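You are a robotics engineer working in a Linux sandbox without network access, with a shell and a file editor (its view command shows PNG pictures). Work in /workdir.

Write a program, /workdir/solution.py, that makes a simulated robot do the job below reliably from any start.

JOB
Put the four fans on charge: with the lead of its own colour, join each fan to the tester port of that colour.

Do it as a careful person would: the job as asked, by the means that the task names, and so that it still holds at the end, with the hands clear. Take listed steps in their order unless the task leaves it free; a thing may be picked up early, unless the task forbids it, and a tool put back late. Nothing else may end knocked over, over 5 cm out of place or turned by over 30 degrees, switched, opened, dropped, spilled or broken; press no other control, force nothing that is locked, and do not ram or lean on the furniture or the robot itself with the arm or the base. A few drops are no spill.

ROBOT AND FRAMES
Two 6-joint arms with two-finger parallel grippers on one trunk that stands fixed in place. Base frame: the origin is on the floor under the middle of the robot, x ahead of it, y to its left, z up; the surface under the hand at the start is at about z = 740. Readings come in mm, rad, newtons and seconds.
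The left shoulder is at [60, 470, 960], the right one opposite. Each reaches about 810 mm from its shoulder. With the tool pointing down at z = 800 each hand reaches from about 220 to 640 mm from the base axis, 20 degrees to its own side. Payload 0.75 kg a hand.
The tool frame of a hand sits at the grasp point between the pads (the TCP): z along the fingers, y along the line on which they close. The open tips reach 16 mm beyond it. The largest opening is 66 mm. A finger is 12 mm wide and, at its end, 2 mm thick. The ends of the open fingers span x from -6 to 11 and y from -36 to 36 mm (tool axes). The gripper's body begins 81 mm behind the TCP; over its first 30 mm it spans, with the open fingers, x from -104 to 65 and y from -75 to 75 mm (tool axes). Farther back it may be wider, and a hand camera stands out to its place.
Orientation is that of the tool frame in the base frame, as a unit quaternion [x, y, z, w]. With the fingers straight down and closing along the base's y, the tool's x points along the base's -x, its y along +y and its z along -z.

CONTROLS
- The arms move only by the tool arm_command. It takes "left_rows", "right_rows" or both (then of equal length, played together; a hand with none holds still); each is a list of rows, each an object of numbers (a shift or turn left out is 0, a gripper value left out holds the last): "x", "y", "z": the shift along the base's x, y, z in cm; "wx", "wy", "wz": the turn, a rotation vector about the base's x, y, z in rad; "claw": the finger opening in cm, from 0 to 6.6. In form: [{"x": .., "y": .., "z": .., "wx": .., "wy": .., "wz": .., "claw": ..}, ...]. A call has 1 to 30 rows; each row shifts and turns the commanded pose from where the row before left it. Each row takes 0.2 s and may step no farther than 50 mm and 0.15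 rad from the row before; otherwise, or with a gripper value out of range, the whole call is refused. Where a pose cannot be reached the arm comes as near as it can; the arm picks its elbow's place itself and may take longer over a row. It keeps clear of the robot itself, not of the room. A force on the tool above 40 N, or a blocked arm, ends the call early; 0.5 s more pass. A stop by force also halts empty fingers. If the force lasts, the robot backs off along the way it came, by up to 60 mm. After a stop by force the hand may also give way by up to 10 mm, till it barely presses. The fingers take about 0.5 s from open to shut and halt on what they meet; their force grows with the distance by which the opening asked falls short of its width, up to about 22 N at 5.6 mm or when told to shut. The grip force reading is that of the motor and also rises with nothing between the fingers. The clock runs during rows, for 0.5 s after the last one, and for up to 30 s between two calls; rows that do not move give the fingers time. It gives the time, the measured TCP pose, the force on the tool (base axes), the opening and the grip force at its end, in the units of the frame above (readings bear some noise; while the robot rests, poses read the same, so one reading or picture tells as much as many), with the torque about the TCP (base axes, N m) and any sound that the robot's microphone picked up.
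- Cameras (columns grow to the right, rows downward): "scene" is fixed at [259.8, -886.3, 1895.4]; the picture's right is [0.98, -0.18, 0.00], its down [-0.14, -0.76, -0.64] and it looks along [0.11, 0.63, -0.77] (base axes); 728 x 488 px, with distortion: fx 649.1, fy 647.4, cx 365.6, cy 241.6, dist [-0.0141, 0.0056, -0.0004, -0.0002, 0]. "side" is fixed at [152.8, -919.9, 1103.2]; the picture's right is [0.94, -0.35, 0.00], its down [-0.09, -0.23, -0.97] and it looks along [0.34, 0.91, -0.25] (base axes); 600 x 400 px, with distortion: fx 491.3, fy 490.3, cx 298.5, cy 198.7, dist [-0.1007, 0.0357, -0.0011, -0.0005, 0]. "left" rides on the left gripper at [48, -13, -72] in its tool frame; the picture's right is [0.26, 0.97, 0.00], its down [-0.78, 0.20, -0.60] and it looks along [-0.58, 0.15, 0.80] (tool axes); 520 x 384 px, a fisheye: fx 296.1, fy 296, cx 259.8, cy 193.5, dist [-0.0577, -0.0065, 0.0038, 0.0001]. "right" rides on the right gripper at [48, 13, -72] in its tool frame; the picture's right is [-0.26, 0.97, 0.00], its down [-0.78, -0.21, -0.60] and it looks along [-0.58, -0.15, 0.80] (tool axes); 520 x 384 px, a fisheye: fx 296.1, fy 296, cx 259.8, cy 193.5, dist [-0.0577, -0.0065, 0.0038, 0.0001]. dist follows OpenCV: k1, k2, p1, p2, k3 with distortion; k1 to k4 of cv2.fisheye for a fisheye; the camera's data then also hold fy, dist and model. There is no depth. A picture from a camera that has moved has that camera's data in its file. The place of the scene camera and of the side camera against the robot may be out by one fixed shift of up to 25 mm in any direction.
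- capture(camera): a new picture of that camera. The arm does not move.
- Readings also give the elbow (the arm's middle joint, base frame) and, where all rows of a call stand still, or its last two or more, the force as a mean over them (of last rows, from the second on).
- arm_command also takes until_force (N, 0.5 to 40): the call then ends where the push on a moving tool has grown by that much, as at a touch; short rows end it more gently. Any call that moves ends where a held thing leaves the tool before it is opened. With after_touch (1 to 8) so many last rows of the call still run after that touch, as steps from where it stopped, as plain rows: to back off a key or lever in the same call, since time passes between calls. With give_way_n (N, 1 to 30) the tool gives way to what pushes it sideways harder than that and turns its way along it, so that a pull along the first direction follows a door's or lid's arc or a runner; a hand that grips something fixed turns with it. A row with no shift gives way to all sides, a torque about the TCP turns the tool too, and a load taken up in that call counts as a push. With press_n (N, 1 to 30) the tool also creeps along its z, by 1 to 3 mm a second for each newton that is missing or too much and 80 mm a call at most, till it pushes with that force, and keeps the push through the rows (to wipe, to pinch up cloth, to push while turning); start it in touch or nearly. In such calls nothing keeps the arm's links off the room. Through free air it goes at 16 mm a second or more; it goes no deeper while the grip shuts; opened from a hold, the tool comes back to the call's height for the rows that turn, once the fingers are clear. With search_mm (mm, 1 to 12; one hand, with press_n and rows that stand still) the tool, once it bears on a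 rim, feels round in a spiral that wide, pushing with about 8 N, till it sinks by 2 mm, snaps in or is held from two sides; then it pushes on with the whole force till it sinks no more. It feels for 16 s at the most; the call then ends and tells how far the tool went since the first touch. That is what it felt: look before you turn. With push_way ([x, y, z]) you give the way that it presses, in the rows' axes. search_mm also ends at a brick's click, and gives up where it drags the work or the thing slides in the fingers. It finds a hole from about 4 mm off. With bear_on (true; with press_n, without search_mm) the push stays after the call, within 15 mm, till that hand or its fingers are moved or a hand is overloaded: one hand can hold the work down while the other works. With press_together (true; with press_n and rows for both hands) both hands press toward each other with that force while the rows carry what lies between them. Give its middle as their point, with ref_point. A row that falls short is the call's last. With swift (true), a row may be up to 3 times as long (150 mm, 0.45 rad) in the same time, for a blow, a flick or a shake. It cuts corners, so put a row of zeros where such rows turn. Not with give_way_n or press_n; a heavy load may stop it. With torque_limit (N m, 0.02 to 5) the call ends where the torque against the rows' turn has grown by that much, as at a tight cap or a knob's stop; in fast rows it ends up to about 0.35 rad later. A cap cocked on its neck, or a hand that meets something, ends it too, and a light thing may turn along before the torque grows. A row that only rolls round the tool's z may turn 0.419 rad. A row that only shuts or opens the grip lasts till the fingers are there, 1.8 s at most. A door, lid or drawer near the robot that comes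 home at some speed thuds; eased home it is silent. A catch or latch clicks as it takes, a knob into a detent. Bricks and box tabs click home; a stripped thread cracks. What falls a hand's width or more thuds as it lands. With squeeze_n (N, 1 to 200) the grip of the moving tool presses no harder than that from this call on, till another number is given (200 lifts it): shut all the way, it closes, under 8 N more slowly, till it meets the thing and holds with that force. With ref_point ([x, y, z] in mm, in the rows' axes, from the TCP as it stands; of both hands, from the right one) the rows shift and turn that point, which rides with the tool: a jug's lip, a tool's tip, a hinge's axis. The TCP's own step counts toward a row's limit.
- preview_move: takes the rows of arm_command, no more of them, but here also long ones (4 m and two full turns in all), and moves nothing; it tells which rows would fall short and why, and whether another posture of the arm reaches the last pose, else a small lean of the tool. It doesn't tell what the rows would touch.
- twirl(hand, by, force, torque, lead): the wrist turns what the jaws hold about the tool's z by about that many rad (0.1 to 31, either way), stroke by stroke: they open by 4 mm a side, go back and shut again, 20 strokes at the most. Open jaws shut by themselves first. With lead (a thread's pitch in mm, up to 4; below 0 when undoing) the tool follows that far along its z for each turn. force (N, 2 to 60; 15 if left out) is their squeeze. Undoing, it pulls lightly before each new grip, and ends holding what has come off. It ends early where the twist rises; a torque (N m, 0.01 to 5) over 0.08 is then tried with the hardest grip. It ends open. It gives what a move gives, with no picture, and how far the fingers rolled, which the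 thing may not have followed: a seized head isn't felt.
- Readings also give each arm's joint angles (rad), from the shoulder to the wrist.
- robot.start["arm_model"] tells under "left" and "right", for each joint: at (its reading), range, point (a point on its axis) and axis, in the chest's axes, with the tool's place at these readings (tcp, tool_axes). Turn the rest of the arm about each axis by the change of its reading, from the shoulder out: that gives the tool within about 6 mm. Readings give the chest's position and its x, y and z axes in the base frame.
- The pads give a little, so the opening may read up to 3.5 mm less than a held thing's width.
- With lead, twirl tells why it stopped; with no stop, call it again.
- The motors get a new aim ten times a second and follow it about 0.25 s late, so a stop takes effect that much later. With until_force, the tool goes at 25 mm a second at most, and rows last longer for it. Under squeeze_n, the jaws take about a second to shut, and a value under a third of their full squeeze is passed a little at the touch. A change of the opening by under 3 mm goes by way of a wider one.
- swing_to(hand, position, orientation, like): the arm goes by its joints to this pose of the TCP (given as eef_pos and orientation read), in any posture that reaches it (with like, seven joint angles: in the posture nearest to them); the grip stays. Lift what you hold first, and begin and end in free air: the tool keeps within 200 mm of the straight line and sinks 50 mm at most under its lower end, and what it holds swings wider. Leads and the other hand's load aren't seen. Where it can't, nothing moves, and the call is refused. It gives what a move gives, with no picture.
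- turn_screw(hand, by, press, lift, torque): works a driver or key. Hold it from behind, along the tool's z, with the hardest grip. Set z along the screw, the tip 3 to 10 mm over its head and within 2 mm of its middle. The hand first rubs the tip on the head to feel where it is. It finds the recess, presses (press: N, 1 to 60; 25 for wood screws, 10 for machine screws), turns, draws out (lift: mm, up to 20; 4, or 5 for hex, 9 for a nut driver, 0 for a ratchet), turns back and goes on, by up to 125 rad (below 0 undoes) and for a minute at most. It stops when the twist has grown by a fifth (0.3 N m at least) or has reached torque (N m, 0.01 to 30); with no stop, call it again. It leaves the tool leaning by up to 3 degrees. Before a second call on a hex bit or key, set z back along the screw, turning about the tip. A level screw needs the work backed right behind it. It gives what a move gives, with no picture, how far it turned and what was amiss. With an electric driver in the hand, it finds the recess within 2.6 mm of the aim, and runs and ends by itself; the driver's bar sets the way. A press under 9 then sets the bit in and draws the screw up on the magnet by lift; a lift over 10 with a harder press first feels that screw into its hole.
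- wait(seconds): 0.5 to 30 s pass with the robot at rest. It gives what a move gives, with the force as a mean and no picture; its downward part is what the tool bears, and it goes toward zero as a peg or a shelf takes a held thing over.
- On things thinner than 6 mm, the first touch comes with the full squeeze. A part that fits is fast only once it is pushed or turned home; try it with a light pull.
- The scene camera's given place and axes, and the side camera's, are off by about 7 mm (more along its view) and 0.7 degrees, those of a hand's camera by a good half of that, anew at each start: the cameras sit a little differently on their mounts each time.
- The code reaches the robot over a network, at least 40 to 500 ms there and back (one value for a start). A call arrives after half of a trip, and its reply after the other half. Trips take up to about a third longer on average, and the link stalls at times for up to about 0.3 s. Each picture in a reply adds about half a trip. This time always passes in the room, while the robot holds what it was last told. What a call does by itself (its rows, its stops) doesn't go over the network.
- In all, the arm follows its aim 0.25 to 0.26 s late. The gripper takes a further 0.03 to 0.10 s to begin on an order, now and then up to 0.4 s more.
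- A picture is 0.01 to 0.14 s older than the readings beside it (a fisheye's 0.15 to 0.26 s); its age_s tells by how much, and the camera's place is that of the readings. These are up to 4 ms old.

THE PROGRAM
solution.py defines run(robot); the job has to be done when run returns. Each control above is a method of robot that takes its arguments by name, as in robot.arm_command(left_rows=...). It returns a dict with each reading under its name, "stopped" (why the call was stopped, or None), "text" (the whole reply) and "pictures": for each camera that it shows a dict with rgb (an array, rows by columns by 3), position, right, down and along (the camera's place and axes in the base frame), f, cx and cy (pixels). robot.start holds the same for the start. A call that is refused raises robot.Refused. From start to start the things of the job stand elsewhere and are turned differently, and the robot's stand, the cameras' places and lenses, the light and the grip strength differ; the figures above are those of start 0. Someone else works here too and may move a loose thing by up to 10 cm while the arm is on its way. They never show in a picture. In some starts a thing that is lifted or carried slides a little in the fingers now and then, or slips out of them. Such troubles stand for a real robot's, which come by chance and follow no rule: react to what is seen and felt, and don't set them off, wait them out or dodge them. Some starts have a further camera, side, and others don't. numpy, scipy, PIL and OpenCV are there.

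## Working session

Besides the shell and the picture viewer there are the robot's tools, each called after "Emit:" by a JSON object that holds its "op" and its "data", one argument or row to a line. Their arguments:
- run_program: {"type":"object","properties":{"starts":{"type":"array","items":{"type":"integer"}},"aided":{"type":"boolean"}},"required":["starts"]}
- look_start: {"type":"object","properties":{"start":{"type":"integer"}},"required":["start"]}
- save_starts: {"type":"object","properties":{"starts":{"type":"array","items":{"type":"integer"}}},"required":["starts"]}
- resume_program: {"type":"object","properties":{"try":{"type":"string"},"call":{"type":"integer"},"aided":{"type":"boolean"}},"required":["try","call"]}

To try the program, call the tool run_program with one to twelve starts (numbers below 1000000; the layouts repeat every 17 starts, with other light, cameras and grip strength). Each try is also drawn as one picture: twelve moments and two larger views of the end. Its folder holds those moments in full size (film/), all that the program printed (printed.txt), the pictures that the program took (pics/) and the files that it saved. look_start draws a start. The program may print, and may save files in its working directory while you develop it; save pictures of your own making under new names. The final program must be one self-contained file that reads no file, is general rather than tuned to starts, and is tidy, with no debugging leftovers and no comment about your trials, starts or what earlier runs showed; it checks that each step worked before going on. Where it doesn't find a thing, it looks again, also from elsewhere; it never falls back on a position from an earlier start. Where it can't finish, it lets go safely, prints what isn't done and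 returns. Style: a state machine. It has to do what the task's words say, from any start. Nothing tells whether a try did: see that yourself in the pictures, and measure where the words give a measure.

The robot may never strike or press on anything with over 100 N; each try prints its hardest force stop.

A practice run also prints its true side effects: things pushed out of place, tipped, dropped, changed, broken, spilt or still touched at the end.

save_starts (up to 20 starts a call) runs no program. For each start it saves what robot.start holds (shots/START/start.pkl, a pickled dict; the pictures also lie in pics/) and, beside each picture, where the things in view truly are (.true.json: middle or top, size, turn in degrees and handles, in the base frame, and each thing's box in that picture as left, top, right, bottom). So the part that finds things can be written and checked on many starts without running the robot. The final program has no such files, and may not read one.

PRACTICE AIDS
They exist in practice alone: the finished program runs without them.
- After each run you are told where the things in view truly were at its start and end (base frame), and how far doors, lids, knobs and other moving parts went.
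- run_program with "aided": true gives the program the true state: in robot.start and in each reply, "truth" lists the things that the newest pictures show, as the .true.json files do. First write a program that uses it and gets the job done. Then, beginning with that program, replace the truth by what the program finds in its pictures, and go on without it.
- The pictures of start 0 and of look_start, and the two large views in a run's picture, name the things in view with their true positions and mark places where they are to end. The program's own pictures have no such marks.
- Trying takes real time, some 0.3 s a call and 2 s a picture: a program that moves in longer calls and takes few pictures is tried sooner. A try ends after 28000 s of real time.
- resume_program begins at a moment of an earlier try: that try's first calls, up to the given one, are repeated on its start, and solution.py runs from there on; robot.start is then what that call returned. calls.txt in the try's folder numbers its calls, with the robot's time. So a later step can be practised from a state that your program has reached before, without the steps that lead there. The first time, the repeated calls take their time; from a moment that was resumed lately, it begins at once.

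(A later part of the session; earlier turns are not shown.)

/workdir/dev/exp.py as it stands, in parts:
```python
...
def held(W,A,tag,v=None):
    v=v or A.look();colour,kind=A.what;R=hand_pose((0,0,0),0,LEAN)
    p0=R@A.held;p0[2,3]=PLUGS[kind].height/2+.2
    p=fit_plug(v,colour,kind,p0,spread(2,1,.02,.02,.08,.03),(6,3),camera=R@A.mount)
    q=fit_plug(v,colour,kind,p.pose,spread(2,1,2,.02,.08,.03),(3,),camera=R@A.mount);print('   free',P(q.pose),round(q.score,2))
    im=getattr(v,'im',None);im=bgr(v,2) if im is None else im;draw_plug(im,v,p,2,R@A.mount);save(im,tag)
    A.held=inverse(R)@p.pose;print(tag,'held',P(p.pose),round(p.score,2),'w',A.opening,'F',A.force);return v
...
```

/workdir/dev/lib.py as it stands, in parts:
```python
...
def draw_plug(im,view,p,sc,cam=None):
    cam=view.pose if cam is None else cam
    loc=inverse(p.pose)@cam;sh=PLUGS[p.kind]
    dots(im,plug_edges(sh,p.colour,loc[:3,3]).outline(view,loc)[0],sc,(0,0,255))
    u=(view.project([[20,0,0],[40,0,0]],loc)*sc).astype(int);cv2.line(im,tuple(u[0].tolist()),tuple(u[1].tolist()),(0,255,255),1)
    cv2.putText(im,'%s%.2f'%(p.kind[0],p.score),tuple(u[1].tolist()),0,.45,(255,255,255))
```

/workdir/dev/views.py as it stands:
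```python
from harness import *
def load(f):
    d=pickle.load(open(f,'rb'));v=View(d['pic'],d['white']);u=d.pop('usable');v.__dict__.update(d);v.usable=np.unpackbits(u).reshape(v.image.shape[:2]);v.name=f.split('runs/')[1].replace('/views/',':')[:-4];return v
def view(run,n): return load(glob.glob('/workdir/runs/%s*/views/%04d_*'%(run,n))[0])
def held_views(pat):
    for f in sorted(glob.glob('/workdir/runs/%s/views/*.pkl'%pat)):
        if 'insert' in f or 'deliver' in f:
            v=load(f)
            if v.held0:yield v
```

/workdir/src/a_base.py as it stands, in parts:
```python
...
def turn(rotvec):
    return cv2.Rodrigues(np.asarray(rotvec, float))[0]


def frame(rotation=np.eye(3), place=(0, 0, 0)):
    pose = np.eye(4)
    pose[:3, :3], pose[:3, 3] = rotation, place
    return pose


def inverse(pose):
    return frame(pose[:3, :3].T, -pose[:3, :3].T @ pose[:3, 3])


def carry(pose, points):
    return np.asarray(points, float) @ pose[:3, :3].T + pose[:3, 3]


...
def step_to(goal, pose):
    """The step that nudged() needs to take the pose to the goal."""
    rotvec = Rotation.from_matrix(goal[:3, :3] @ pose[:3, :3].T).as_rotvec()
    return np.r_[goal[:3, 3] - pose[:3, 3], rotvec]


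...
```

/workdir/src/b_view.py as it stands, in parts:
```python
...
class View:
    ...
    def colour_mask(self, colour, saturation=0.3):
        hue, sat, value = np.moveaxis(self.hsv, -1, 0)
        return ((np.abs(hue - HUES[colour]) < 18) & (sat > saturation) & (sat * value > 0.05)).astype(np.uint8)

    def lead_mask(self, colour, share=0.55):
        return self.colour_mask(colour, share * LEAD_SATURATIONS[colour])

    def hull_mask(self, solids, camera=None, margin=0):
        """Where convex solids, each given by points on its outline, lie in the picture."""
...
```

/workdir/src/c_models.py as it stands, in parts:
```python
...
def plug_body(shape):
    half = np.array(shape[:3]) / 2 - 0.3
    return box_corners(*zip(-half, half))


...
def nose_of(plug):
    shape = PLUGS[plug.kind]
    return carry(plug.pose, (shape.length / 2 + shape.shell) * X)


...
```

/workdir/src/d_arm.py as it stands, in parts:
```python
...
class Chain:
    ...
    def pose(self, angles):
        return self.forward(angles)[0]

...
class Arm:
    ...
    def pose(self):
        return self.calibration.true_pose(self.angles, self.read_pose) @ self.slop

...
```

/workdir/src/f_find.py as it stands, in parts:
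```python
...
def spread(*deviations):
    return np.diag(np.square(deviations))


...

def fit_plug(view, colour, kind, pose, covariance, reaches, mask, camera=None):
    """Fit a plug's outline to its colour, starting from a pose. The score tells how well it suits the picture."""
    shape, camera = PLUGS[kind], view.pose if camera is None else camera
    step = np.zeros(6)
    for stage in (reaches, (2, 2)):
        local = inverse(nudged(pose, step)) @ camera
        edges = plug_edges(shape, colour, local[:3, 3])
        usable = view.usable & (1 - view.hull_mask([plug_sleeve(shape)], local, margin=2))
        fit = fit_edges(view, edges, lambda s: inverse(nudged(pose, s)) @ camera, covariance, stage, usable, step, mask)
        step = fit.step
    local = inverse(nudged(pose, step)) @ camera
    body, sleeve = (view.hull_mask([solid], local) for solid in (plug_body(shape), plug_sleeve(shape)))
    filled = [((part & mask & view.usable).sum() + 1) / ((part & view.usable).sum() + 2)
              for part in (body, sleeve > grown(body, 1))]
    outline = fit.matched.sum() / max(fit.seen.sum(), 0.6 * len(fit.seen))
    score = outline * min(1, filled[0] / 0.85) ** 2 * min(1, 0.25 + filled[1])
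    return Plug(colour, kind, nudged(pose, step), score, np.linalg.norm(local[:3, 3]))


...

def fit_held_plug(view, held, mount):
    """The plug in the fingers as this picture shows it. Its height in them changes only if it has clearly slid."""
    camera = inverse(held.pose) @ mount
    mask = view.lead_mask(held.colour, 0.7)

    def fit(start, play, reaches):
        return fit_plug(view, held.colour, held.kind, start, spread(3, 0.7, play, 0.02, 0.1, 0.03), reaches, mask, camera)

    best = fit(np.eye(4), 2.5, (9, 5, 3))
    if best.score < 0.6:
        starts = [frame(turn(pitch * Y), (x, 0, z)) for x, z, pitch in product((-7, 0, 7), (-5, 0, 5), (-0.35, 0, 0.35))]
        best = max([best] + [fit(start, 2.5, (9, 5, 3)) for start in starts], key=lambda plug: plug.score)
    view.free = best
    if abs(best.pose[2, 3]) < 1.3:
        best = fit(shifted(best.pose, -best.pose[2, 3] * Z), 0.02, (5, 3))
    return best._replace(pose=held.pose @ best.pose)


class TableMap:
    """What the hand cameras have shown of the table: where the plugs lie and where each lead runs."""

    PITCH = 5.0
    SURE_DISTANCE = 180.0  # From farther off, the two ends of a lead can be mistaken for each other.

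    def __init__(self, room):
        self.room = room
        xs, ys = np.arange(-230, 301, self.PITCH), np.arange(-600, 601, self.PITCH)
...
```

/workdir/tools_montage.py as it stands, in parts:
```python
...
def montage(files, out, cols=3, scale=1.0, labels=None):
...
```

View /workdir/v/m.png

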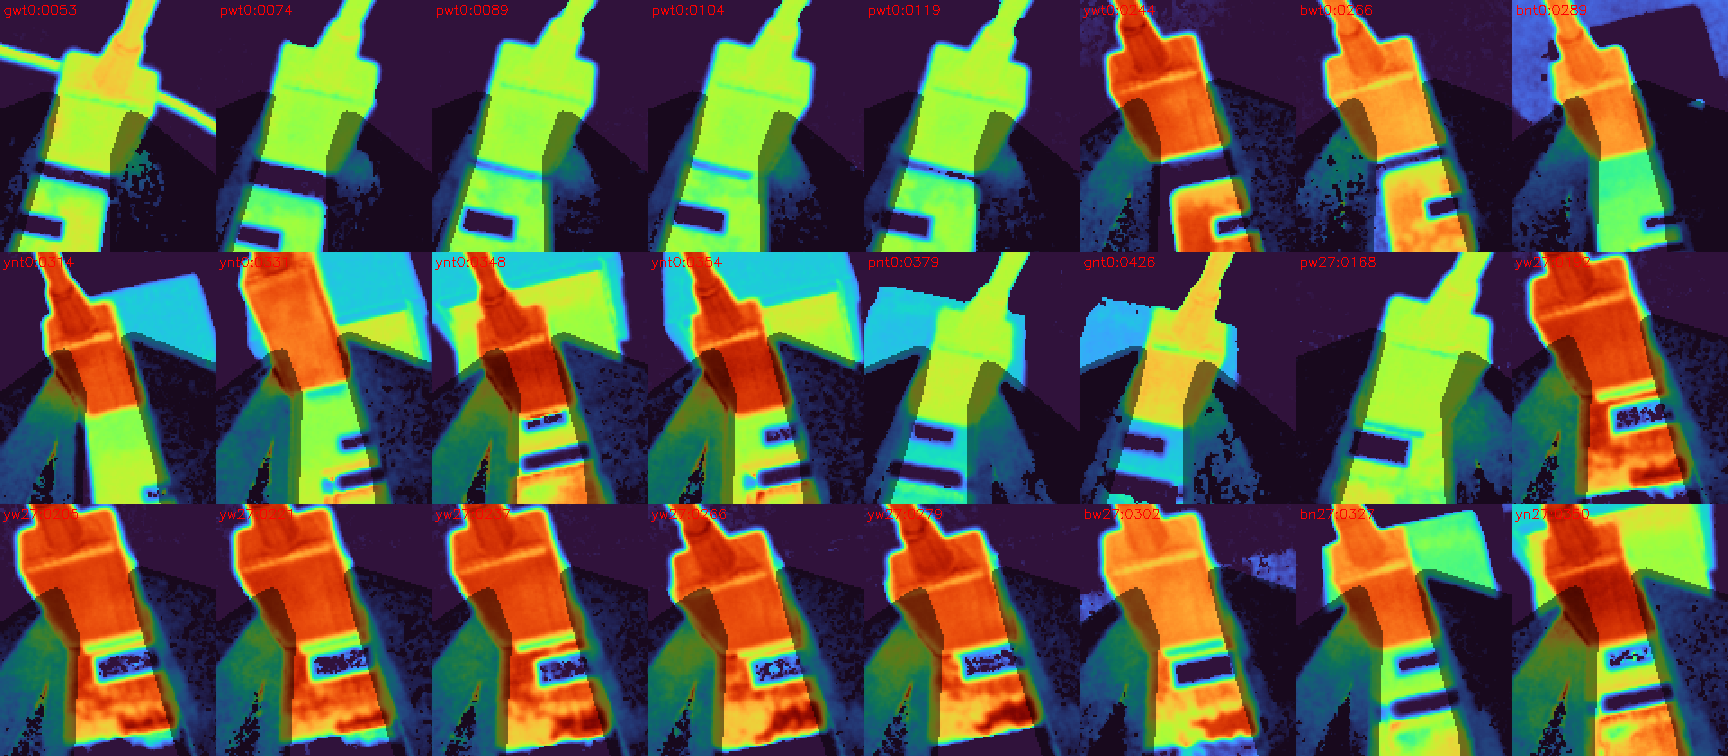

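```bash
cd /workdir && cat > dev/brief.sh <<'E'
#!/bin/bash
# brief.sh run-pattern : compact log
for d in /workdir/runs/$1*; do echo "#### $(basename $d)"; grep -v "^    creep\|^    push\|  look\|== find\|== approach\|== choose\|track .* True\|== deliver\|== insert\|heard snap\|  fan" $d/out.txt | sed 's/(the readings are.*//; s/stopped stopped in//; s/the force on the tool passed its limit//; s/; the commanded pose.*//; s/  */ /g; s/\[ /[/g' | cut -c1-${2:-150}; done
E
chmod +x dev/brief.sh; dev/brief.sh 026_start27 | grep -v "straddle\|grasp False\|!call.* at 4. N" | head -90
```

```text
#### 026_start27
== prepare call 0 t=0 None sb 0.0 
 go left True goal [-162. 438. 290.] miss [-1. 2. -14.] q [0.11 -0.39 1.96 0.03 1.52 0.16]
== survey call 28 t=55 None sb 0.0 
== pick call 41 t=86 ('green', 'wide') sb 0.0 gw [-68. 282. 5.8] ypr[0. 2.5 1. ] s0.92 d115 deliver left c0.4
== pick call 50 t=106 ('green', 'wide') sb 1.0 gw [-66.1 283.1 5.8] ypr[0.8 1.7 1.2] s0.92 d112 deliver left c0.4
== pick call 59 t=127 ('green', 'wide') sb 2.0 gw [-64.1 287.3 5.5] ypr[2.4 1.5 0.9] s0.92 d114 deliver left c0.4
== pick call 71 t=152 ('green', 'wide') sb 3.0 gw [-61.4 291.5 5.4] ypr[1.5 1.9 0.8] s0.97 d113 deliver left c0.4
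== pick call 80 t=173 ('green', 'wide') sb 4.0 gw [-59.9 293.4 4.3] ypr[3.1 0.7 0.3] s1.00 d115 deliver left c0.4
== pick call 89 t=194 ('green', 'wide') sb 5.0 gw [-58.3 296.2 5.1] ypr[4.6 1.4 0.8] s1.00 d114 deliver left c0.4
== pick call 98 t=214 ('green', 'wide') sb 6.0 gw [-57.4 298.1 4.9] ypr[4.1 1.2 0.7] s1.00 d112 deliver left c0.4
== pick call 107 t=235 ('green', 'wide') sb 7.0 gw [-56.5 300.4 4.6] ypr[6.4 1.2 0.8] s1.00 d113 deliver left c0.4
== pick call 116 t=256 ('green', 'wide') sb 8.0 gw [-56.5 303.4 4.9] ypr[8.8 1.3 0.9] s1.00 d114 deliver left c0.4
== pick call 125 t=276 ('green', 'wide') sb 9.0 gw [-54.6 306. 5.1] ypr[10.3 1.3 0.7] s0.97 d116 deliver left c0.4
== pick call 132 t=288 ('purple', 'wide') sb 0.0 pw [73.5 441.1 5.2] ypr[12.1 -0.1 0.4] s1.00 d113 deliver left c0.5
== pick call 141 t=306 ('purple', 'wide') sb 1.0 pw [76.5 445.8 4.3] ypr[10.7 0.1 -0.3] s1.00 d115 deliver left c0.8
== pick call 150 t=325 ('purple', 'wide') sb 2.0 pw [74.1 449.7 5.2] ypr[18.6 0.6 0.4] s1.00 d117 deliver left c0.5
== pick call 159 t=344 ('purple', 'wide') sb 3.0 pw [75.1 452.1 5.3] ypr[16.9 0.7 0.5] s0.97 d117 deliver left c0.5
 grasp True w 14.8 [0.4 -0. 4.6] ypr[0. 0.4 0.5]
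 held 165 True [0.9 -0.3 4.6] ypr[0.7 0.4 -0.4] s0.58 free z -0.4 s0.58 w 14.8
 held 168 True [0.9 -0.4 4.6] ypr[0.1 0.6 -0.7] s0.58 free z -0.6 s0.62 w 14.8
 push_home True held ('purple', 'wide')
 go left True goal [-162. 438. 290.] miss [-1. 5. -13.] q [0.13 -0.39 1.97 0.02 1.5 0.17]
 go right True goal [124. -271. 37.] miss [5. -1. 12.] q [0.29 0.68 1.61 0.55 0.39 -0.82]
== pick call 182 t=395 ('yellow', 'wide') sb 0.0 yw [128.7 -267.9 2.4] ypr[19.8 0.2 -0.4] s0.86 d120 deliver right c1.2
 grasp True w 14.7 [-4. -0. 4.7] ypr[0. 0.3 0.4]
 held 189 True [-5. -0.3 3. ] ypr[0.3 -0.8 0.8] s0.75 free z -1.6 s0.75 w 14.7
 held 192 True [-4.9 -0.3 3. ] ypr[0.1 -0.7 0.7] s0.79 free z -0.2 s0.79 w 14.7
 push_home False held ('yellow', 'wide')
 held 202 True [-5. -0.2 3. ] ypr[0.5 -0.6 1.1] s0.83 free z 0.0 s0.83 w 14.7
 held 205 True [-4.9 -0.3 3. ] ypr[-0.1 -0.7 0.9] s0.79 free z -0.2 s0.79 w 14.7
 push_home False held ('yellow', 'wide')
 held 218 True [-5. -0.2 3. ] ypr[0.4 -0.7 0.4] s0.83 free z 0.1 s0.83 w 14.7
 held 221 True [-4.9 -0.3 3. ] ypr[0.1 -0.7 0.4] s0.79 free z -0.2 s0.79 w 14.7
 push_home False held ('yellow', 'wide')
 held 234 True [-4.9 -0.2 3. ] ypr[0.6 0.5 0.3] s0.83 free z 0.1 s0.83 w 14.7
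 held 237 True [-4.8 -0.5 3. ] ypr[-0.8 0.5 0.1] s0.79 free z -0.1 s0.79 w 14.7
 push_home False held ('yellow', 'wide')
== relocate call 248 t=521 ('yellow', 'wide') sb 1.0 
 handy (array([222., -274., 0.]), np.float64(37.0))
== pick call 257 t=544 ('yellow', 'wide') sb 1.5 yw [216.8 -277.9 5.3] ypr[18.9 3.6 -0.4] s0.95 d122 deliver right c0.7
 grasp True w 14.8 [-4.1 -0. 4.7] ypr[-0. 0.7 -0. ]
 held 263 True [-2.5 -0.3 4.7] ypr[0.8 4.7 0.4] s0.54 free z 0.2 s0.62 w 14.8
 held 266 True [-2.6 -0.3 6.2] ypr[1.1 -2.5 0.5] s0.58 free z 1.5 s0.58 w 14.8
 push_home False held ('yellow', 'wide')
 held 276 True [-2.6 -0.1 4.9] ypr[0.9 5.2 0.5] s0.62 free z -1.3 s0.62 w 14.8
 held 279 True [-2.7 -0.1 4.9] ypr[1.7 4.9 1. ] s0.50 free z -0.5 s0.54 w 14.8
 push_home True held ('yellow', 'wide')
== pick call 293 t=614 ('blue', 'wide') sb 0.0 bw [24.1 -383.2 3.4] ypr[12.6 0.1 -0. ] s1.00 d129 deliver right c1.1
 grasp True w 14.8 [-2.1 0. 4.6] ypr[0. -0.3 -0.3]
 held 299 True [-5.8 0.4 4.6] ypr[-1.2 0.8 1.1] s0.67 free z -1.0 s0.71 w 14.8
 held 302 True [-5.6 0.2 4.6] ypr[-0.7 0.2 1.7] s0.67 free z -0.6 s0.71 w 14.8
 push_home True held ('blue', 'wide')
== pick call 318 t=669 ('blue', 'narrow') sb 0.0 bn [-24.6 -316.5 3.6] ypr[-47.4 1.3 -0.5] s1.00 d125 deliver right c0.4
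 grasp True w 11.8 [-2.2 0. 4.3] ypr[-0. 0.1 -0.3]
 held 324 True [-1.2 -0.3 2.7] ypr[-0.2 1.8 -0.1] s0.61 free z -1.5 s0.61 w 11.8
 held 327 True [-1.1 -0.4 2.7] ypr[0.4 0.6 -0.6] s0.61 free z -0.7 s0.61 w 11.7
 push_home True held ('blue', 'narrow')
== pick call 341 t=714 ('yellow', 'narrow') sb 0.0 yn [101.1 -276.2 3.4] ypr[-9. 0.4 -0.4] s1.00 d122 deliver right c2.3
 grasp True w 12.0 [-3.3 0. 4.2] ypr[-0. 0.1 -0.7]
 held 347 True [-4.9 -0.6 4.2] ypr[-1.4 3.4 0.3] s0.61 free z 0.1 s0.61 w 11.9
 held 350 True [-3.2 -1. 2.8] ypr[-1.3 -0.4 0.3] s0.48 free z -1.3 s0.48 w 11.9
 push_home False held ('yellow', 'narrow')
 held 360 True [-2.7 -0.7 2.8] ypr[-1. 1.2 1. ] s0.61 free z -0.6 s0.66 w 11.9
 held 363 False [-11.4 0.8 5. ] ypr[-1.3 12.9 0.5] s0.48 free z 2.0 s0.48 w 11.9
 held 366 True [-3.6 -0.2 3.2] ypr[0.7 2.3 0.1] s0.57 free z 0.4 s0.61 w 11.9
 held 369 True [-7.8 -0. 4.9] ypr[0. -3.1 0.4] s0.44 free z 1.5 s0.44 w 11.9
 push_home True held ('yellow', 'narrow')
== pick call 385 t=803 ('purple', 'narrow') sb 0.0 pn [45. 333.8 5.3] ypr[48.6 0.7 0.4] s0.94 d112 deliver left c0.5
 grasp True w 11.9 [-2.4 0. 4.3] ypr[0. 0.7 -0.1]
 held 391 True [-2.9 0.2 4.3] ypr[0.6 1.2 0.5] s0.61 free z 0.2 s0.61 w 11.9
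 held 394 True [-2.7 -0.2 4.3] ypr[-1.2 0.7 0.3] s0.53 free z -0.6 s0.61 w 11.9
 push_home True held ('purple', 'narrow')
== pick call 407 t=846 ('green', 'narrow') sb 0.0 gn [-67.4 231.4 3.7] ypr[6.8 0.5 0.2] s1.00 d116 deliver left c0.5
 grasp True w 11.8 [-2.4 -0. 4.3] ypr[0. 0.4 -0.2]
 held 413 True [0.9 0.5 4.3] ypr[0.7 0.2 -0.8] s0.53 free z 0.4 s0.53 w 11.8
 held 416 True [0.7 0.1 4.3] ypr[-0.4 -1.9 -0.5] s0.48 free z -0.4 s0.53 w 11.8
 push_home True held ('green', 'narrow')
== inspect call 427 t=887 ('green', 'narrow') sb 0.0 
== finish call 436 t=904 ('green', 'narrow') sb 0.0 
Not done: the wide plug of the green lead is not in its socket.
END seated 7 calls 437 t 907.7 {('green', 'wide'): 10.0, ('purple', 'wide'): 3.0, ('yellow', 'wide'): 1.5}
```

```bash
cd /workdir && grep -h straddle runs/026_start27/out.txt | sed 's/.*tip//' | awk 'NR%2==1' | cut -c1-100; python - <<'E'
def sub(f,a,b,n=1):
    s=open(f).read();assert a in s,(f,a);open(f,'w').write(s.replace(a,b) if n==0 else s.replace(a,b,n))
s=open('src/f_find.py').read()
a=s.index('def fit_held_plug');b=s.index('class TableMap')
s=s[:a]+'''def fit_held_plug(view, held, mount, play=1.0):
    """The plug in the fingers as this picture shows it. It is told from the paler fans by its own saturation."""
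    camera = inverse(held.pose) @ mount
    middle = view.hull_mask([plug_body(PLUGS[held.kind])], camera, margin=8) & view.usable & view.lead_mask(held.colour)
    mask = view.colour_mask(held.colour, 0.82 * np.percentile(np.r_[view.hsv[middle > 0, 1], 0.5], 75))
    covariance = play ** 2 * spread(2, 0.4, 1, 0.015, 0.06, 0.015)

    def fit(start, reaches):
        return fit_plug(view, *held[:2], start, covariance, reaches, mask, camera, hidden=0.65)

    best = fit(np.eye(4), (2 + 6 * play, 2 + 2 * play))
    if best.score < 0.85 and play == 1:
        starts = [frame(turn(pitch * Y), (x, 0, z)) for x, z, pitch in product((-6, 0, 6), (-4, 0, 4), (-0.3, 0, 0.3))]
        other = max((fit(start, (8, 4)) for start in starts), key=lambda plug: plug.score)
        best = other if other.score > best.score + 0.1 else best
    return best._replace(pose=held.pose @ best.pose)


'''+s[b:]
s=s.replace('reaches, mask, camera=None):','reaches, mask, camera=None, hidden=0.4):').replace('0.6 * len(fit.seen))','(1 - hidden) * len(fit.seen))')
open('src/f_find.py','w').write(s)
E
cat > dev/t22.py <<'E'
from views import *
ims=[];prev=None;lab=[]
for v in held_views(sys.argv[1]):
    h=v.held0;p=CARRIER@h.pose
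    nominal=h._replace(pose=inverse(CARRIER)@frame(place=(p[0,3],0,PLUGS[h.kind].height/2+.2)))
    d=-(v.pose@inverse(v.mount)@nose_of(h).tolist().__add__([1]))[0]+(0 if h.kind=='wide' else 65.5)
    t=time.time();q=fit_held_plug(v,nominal,v.mount);e=step_to(CARRIER@q.pose,np.eye(4))
    s=''
    if d<25 and prev: s='tight %.2f'%fit_held_plug(v,prev,v.mount,.15).score
    else: prev=q
    print(v.name[-16:-7],h.colour[0]+h.kind[0],'d%2d'%d,e[:3].round(1),np.degrees(e[3:]).round(1),'nose',carry(CARRIER,nose_of(q)).round(1),'s%.2f'%q.score,s)
    im=bgr(v,2);draw_plug(im,v,q,2,v.mount);ims.append(im[150:450,400:640]);lab.append(v.name[-14:-7])
montage(ims[-32:],'v/m.png',8,1,labels=lab[-32:])
E
python dev/t22.py '026*' | sed 's/  */ /g'
```

```text
 [-67.52 279.66   1.32] rel [-2.62 -3.    1.32] F [-12.5   4.2  15.1]
 [-60.33 287.44   1.37] rel [ 0.54 -0.58  1.37] F [-19.9   8.1  25.5]
 [-58.34 294.41   1.12] rel [0.14 0.91 1.12] F [-13.4   4.7  18.6]
 [-55.69 296.75   1.43] rel [-0.25 -1.72  1.43] F [-7.1  2.6 11.2]
 [-56.03 302.38   1.18] rel [-1.64 -1.46  1.18] F [-16.8   6.8  21.7]
 [ 72.35 441.16   1.67] rel [-1.38  0.64  1.67] F [-23.1  -1.8  26.2]
 [ 72.32 446.91   1.44] rel [-1.87 -1.6   1.44] F [-6.7  0.5  6.2]
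 [ 130.17 -267.28   -0.6 ] rel [ 1.87  0.22 -0.6 ] F [-10.6  -4.3  12. ]
 [  24.97 -381.86    1.21] rel [0.81 1.55 1.21] F [-13.1  -2.3  13.9]
 [ 102.88 -276.23    0.99] rel [1.57 0.43 0.99] F [-6.3 -2.3  7.3]
 [-67.7  233.8    0.55] rel [1.34 2.93 0.55] F [-6.9  5.3  8.9]
art0:0053 gw d51 [-3.3 0.2 4. ] [-0. 0.9 -0.1] nose [19.7 0.1 3.6] s0.81 
art0:0056 gw d12 [-3.2 0.2 4. ] [ 0. 0.8 -0.2] nose [19.8 0.1 3.7] s0.88 tight 0.88
art0:0074 pw d53 [-5.4 -0. 4.2] [ 0.3 -0.9 -0.1] nose [17.6 -0.1 4.6] s1.00 
art0:0077 pw d12 [-5.2 0. 4.1] [ 0. -0.8 -0.2] nose [17.8 -0. 4.4] s0.94 tight 0.94
art0:0089 pw d32 [-5.5 0.1 4.4] [ 0.7 -1.7 -0.5] nose [17.5 -0.1 5.1] s0.95 
art0:0092 pw d12 [-5.2 0.2 4.2] [-0. -2. -0.4] nose [17.8 0.1 5. ] s0.89 tight 0.89
art0:0104 pw d31 [-5.6 0.2 4.4] [ 0.4 -1.9 -0.6] nose [17.4 -0.1 5.2] s0.95 
art0:0107 pw d13 [-5.4 0.3 4.3] [ 0.2 -2. -0.6] nose [17.6 0. 5.1] s0.89 tight 0.89
art0:0119 pw d32 [-5.6 0.3 4.6] [ 0.6 0.4 -0.6] nose [17.4 0.1 4.5] s0.94 
art0:0122 pw d12 [-5.2 0.4 4.4] [ 0.2 0.3 -0.6] nose [17.7 0.2 4.2] s0.83 tight 0.88
art0:0244 yw d54 [-5. 0. 4.8] [ 0. -0.4 -0.3] nose [18. -0.1 4.9] s0.94 
art0:0247 yw d10 [-4.2 -0.2 4.3] [ 0.4 -0.9 -0.1] nose [18.8 -0.3 4.6] s1.00 tight 0.89
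art0:0266 bw d49 [-3.3 -0.1 3.8] [-0.2 0.9 0.2] nose [19.7 0. 3.5] s0.88 
art0:0269 bw d11 [-3.1 -0.2 3.9] [0.1 0.4 0.3] nose [19.9 -0. 3.7] s1.00 tight 0.94
art0:0289 bn d51 [ 0.4 -0.3 2.7] [-0.1 0.2 0.2] nose [19.4 -0.2 2.6] s0.93 
art0:0292 bn d12 [ 0. -0.4 2.9] [-0.1 -1.1 0.5] nose [19. -0.2 3.3] s0.93 tight 0.83
art0:0314 yn d52 [ 0.9 -0.3 3.2] [ 0.2 -3.8 0.3] nose [19.9 -0.2 4.4] s0.93 
art0:0317 yn d12 [ 5.5 -0.7 0.6] [ 0.4 -6.3 0.6] nose [24.4 -0.5 2.7] s0.90 tight 0.68
art0:0331 yn d27 [-8.3 -0.1 -0.6] [ 0.2 -18.2 0.7] nose [9.7 0.1 5.3] s0.80 
art0:0345 yn d50 [ 0.2 -0.3 4.1] [-0. 0.4 0.3] nose [19.2 -0.2 4. ] s0.83 
art0:0348 yn d 9 [ 1.7 -0.3 3.3] [ 0. -1.1 0.6] nose [20.7 -0.1 3.6] s0.90 tight 0.68
art0:0351 yn d47 [ 1. -0.2 3.1] [ 0.1 -2.9 0.3] nose [20. -0.1 4.1] s0.93 
art0:0354 yn d12 [ 2.8 -0.6 1.9] [-0.1 -5. 0.6] nose [21.7 -0.4 3.6] s0.93 tight 0.86
art0:0376 pn d51 [-3. 0.5 4.4] [-0.3 -0. -0.4] nose [16. 0.4 4.4] s0.93 
art0:0379 pn d12 [-1.4 0.5 3.2] [ 0.3 -3. -0.8] nose [17.6 0.2 4.2] s0.64 tight 0.57
art0:0423 gn d48 [-1.6 0.2 3.7] [-0.1 -2.1 -0.2] nose [17.4 0.1 4.4] s0.93 
art0:0426 gn d12 [-2.4 0. 4.1] [-0.2 -2.2 -0. ] nose [16.6 0. 4.8] s0.86 tight 0.86
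rt27:0165 pw d50 [ 1.4 -0.2 4.3] [-0.3 -0. 0.4] nose [24.4 -0. 4.3] s0.93 
rt27:0168 pw d11 [ 1.7 -0.1 4.1] [-0.5 -0.1 0.3] nose [24.7 0. 4.1] s0.94 tight 1.00
rt27:0189 yw d54 [-5.1 -0.2 3.1] [ 0.5 -0.6 0.3] nose [17.9 -0.1 3.4] s0.86 
rt27:0192 yw d12 [-4.8 -0.4 3. ] [ 0.5 -0.7 0. ] nose [18.2 -0.3 3.3] s0.95 tight 0.95
rt27:0202 yw d38 [-5.1 -0.2 3.1] [ 0.6 -0.5 0.3] nose [17.9 -0.1 3.3] s0.95 
rt27:0205 yw d11 [-4.8 -0.4 3. ] [ 0.5 -0.7 -0.1] nose [18.2 -0.4 3.2] s0.95 tight 0.95
rt27:0218 yw d31 [-5.2 -0.2 3.2] [ 0.2 -0.6 0.3] nose [17.8 -0.1 3.4] s0.95 
rt27:0221 yw d12 [-4.8 -0.3 3. ] [ 0.4 -0.7 0.1] nose [18.2 -0.3 3.3] s0.95 tight 0.95
rt27:0234 yw d30 [-5. -0.2 3.1] [0.1 0.6 0.4] nose [18. -0. 2.9] s0.95 
rt27:0237 yw d12 [-5. -0.3 3.1] [ 0.3 0.8 -0.1] nose [18. -0.3 2.8] s0.95 tight 0.90
rt27:0263 yw d55 [-2.4 -0.4 4.7] [0.2 4.6 0.4] nose [20.5 -0.3 2.8] s0.93 
rt27:0266 yw d12 [-2.1 -0.4 4.5] [-0. 4.7 0.7] nose [20.8 -0.2 2.6] s0.87 tight 0.86
rt27:0276 yw d38 [-2.5 -0.3 4.8] [0. 5.1 0.3] nose [20.4 -0.1 2.8] s1.00 
rt27:0279 yw d11 [-1.7 -0.4 4.2] [0.2 4.2 0.6] nose [21.2 -0.2 2.6] s0.93 tight 0.87
rt27:0299 bw d51 [-4.4 0.1 3.7] [ 0.8 -0.4 -0.7] nose [18.6 -0.2 3.9] s0.89 
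rt27:0302 bw d12 [-4.7 0. 4. ] [ 0.7 -0.5 -0.5] nose [18.2 -0.2 4.2] s0.89 tight 0.89
rt27:0324 bn d54 [-1.4 -0.2 2.8] [0.2 1.8 0.1] nose [17.6 -0.1 2.2] s0.87 
rt27:0327 bn d11 [-1.1 -0.4 2.7] [-0.2 0.4 0.5] nose [17.9 -0.2 2.6] s1.00 tight 0.93
rt27:0347 yn d48 [-4.8 -0.3 4.2] [ 0.2 3.6 -0. ] nose [14.1 -0.3 3. ] s0.81 
rt27:0350 yn d11 [-2.4 -0.6 2.8] [0.5 1.6 0.4] nose [16.6 -0.4 2.3] s0.88 tight 0.50
rt27:0360 yn d38 [-3. -0.3 3. ] [0.5 1.7 0.3] nose [16. -0.3 2.5] s0.88 
rt27:0363 yn d10 [-1.8 -0.5 2.5] [0.2 1.1 0.3] nose [17.2 -0.5 2.2] s0.81 tight 0.50
rt27:0366 yn d57 [-3.5 -0.2 3.2] [0.1 2.2 0.5] nose [15.5 -0.1 2.4] s0.75 
rt27:0369 yn d11 [-2.6 -0.4 3. ] [0.6 1.3 0.1] nose [16.4 -0.4 2.5] s1.00 tight 0.88
rt27:0391 pn d52 [-2.9 0. 4.4] [0.1 1.2 0. ] nose [16.1 0. 4. ] s0.93 
rt27:0394 pn d13 [-1.7 0.1 3.6] [ 0.1 -0.3 -0.4] nose [17.3 0. 3.7] s0.93 tight 0.86
rt27:0413 gn d53 [-0.5 -0. 5.2] [-0.4 1.8 -0.2] nose [18.5 -0.1 4.6] s0.90 
rt27:0416 gn d12 [1. 0.2 4.5] [-0.4 -0.1 -0.2] nose [20. 0.1 4.5] s0.83 tight 0.68
```

```bash
cd /workdir && for f in runs/026*/out.txt; do awk '/  held /{h=$0} /^    (push|creep)/{pp=p;p=$0} /push_home/{print substr(h,1,62), "=>", substr(p,9,48), $2,$4,$5}' $f | sed 's/  */ /g'; done
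```

```text
 held 56 True [-4.4 -0. 4.7] ypr[-0.3 1.8 0.1] s0.62 free => [ 8.4 -0.1 0.1] F [-12.7 2.5 2.9] w 15.0 True ('green', 'wide')
 held 77 True [-6. -0.3 4.7] ypr[-1.2 -0.1 -0.3] s0.67 free => [ 8.1 0.1 -0.2] F [-28.8 7.1 4. ] w 15.3 False ('purple', 'wide')
 held 92 True [-6.1 -0.4 4.7] ypr[-2.5 -1. -0.4] s0.67 free => [7.4 0.1 0.2] F [-30.3 7.8 3.6] w 15.3 False ('purple', 'wide')
 held 107 True [-6.1 -0.4 4.7] ypr[-3.2 -1.1 -0.8] s0.58 fre => [ 6.9 -0.7 -0.7] F [-28.1 6.3 4. ] w 15.3 False ('purple', 'wide')
 held 122 True [-6.2 0. 6.8] ypr[ -2. -10.6 0.1] s0.67 => [ 0.2 -3.2 -2.7] F [-22.7 7.1 3.2] w 15.3 False ('purple', 'wide')
 held 247 True [-4.8 -0.2 4.7] ypr[-0.7 -0.5 0.5] s0.75 fre => [ 8.2 -0.1 -0.7] F [-19.9 -3. 4.5] w 14.9 True ('yellow', 'wide')
 held 269 True [-4.3 0.4 4.6] ypr[1.7 1.4 0.8] s0.58 free z => [ 6.3 1.1 -0.1] F [-13.6 -4.3 1.1] w 14.9 True ('blue', 'wide')
 held 292 True [ 2.1 -0.9 1. ] ypr[-0. -6. 0.2] s0.57 fre => [10.9 -1.2 -0.7] F [-16.1 -0.6 0.2] w 11.9 True ('blue', 'narrow')
 held 317 True [-2.8 -0. 5.9] ypr[-0.1 0.6 -0.4] s0.44 fre => [13.7 -1.4 2.3] F [-34.4 -9.3 0.9] w 12.9 False ('yellow', 'narrow')
 held 354 True [ 3.1 -0.7 1.7] ypr[ 0.1 -5.3 -0.3] s0.44 fre => [ 8.8 -0.2 -0.4] F [-16. -5.2 -1.3] w 11.9 True ('yellow', 'narrow')
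 held 379 True [0.6 0.8 2.5] ypr[-0.2 -9.6 -0.9] s0.57 free z => [9.8 1.3 2.1] F [-13.1 0.7 0. ] w 11.9 True ('purple', 'narrow')
 held 426 True [-2.7 -0.1 4.2] ypr[-0.4 -2.1 -0.6] s0.53 fre => [ 6.7 -0.4 1. ] F [-8.6 -0.9 -0.9] w 12.0 True ('green', 'narrow')
 held 168 True [ 0.9 -0.4 4.6] ypr[ 0.1 0.6 -0.7] s0.58 fre => [ 9.4 0.2 -0.3] F [-16.7 3.2 2.7] w 14.8 True ('purple', 'wide')
 held 192 True [-4.9 -0.3 3. ] ypr[ 0.1 -0.7 0.7] s0.79 fre => [ 2.3 2.4 -2.8] F [-21.2 -3.5 1.9] w 14.7 False ('yellow', 'wide')
 held 205 True [-4.9 -0.3 3. ] ypr[-0.1 -0.7 0.9] s0.79 fre => [ 8.6 -0.5 -1.2] F [-31.6 -5.3 4.5] w 14.7 False ('yellow', 'wide')
 held 221 True [-4.9 -0.3 3. ] ypr[ 0.1 -0.7 0.4] s0.79 fre => [ 9. -0.9 -2.4] F [-35.9 -7.9 5.6] w 14.7 False ('yellow', 'wide')
 held 237 True [-4.8 -0.5 3. ] ypr[-0.8 0.5 0.1] s0.79 fre => [ 8.5 -0.9 -0.7] F [-30.5 -9. 7.2] w 14.7 False ('yellow', 'wide')
 held 266 True [-2.6 -0.3 6.2] ypr[ 1.1 -2.5 0.5] s0.58 fre => [ 1.5 2.6 -4.1] F [-25.9 -4.3 5.2] w 14.8 False ('yellow', 'wide')
 held 279 True [-2.7 -0.1 4.9] ypr[1.7 4.9 1. ] s0.50 free z => [10. -0.2 -0.8] F [-14.3 -1. -0.3] w 14.8 True ('yellow', 'wide')
 held 302 True [-5.6 0.2 4.6] ypr[-0.7 0.2 1.7] s0.67 fre => [ 7.8 -0.2 -0.8] F [-23.2 -5.9 2.6] w 14.8 True ('blue', 'wide')
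 held 327 True [-1.1 -0.4 2.7] ypr[ 0.4 0.6 -0.6] s0.61 fre => [ 9.4 -1.2 -0.7] F [-18.9 -4.5 -0.5] w 11.7 True ('blue', 'narrow')
 held 350 True [-3.2 -1. 2.8] ypr[-1.3 -0.4 0.3] s0.48 fre => [ 2.4 2.1 -1.3] F [-27. -10.7 3.2] w 11.9 False ('yellow', 'narrow')
 held 369 True [-7.8 -0. 4.9] ypr[ 0. -3.1 0.4] s0.44 fre => [ 7.6 -0.4 -1.7] F [-19.1 -7.4 -0.1] w 11.9 True ('yellow', 'narrow')
 held 394 True [-2.7 -0.2 4.3] ypr[-1.2 0.7 0.3] s0.53 fre => [ 7.8 -0.1 0.4] F [-17.6 3.1 0.6] w 11.9 True ('purple', 'narrow')
 held 416 True [0.7 0.1 4.3] ypr[-0.4 -1.9 -0.5] s0.48 free z => [7.8 1.1 0.9] F [-12. 0.7 -1.4] w 11.8 True ('green', 'narrow')
```

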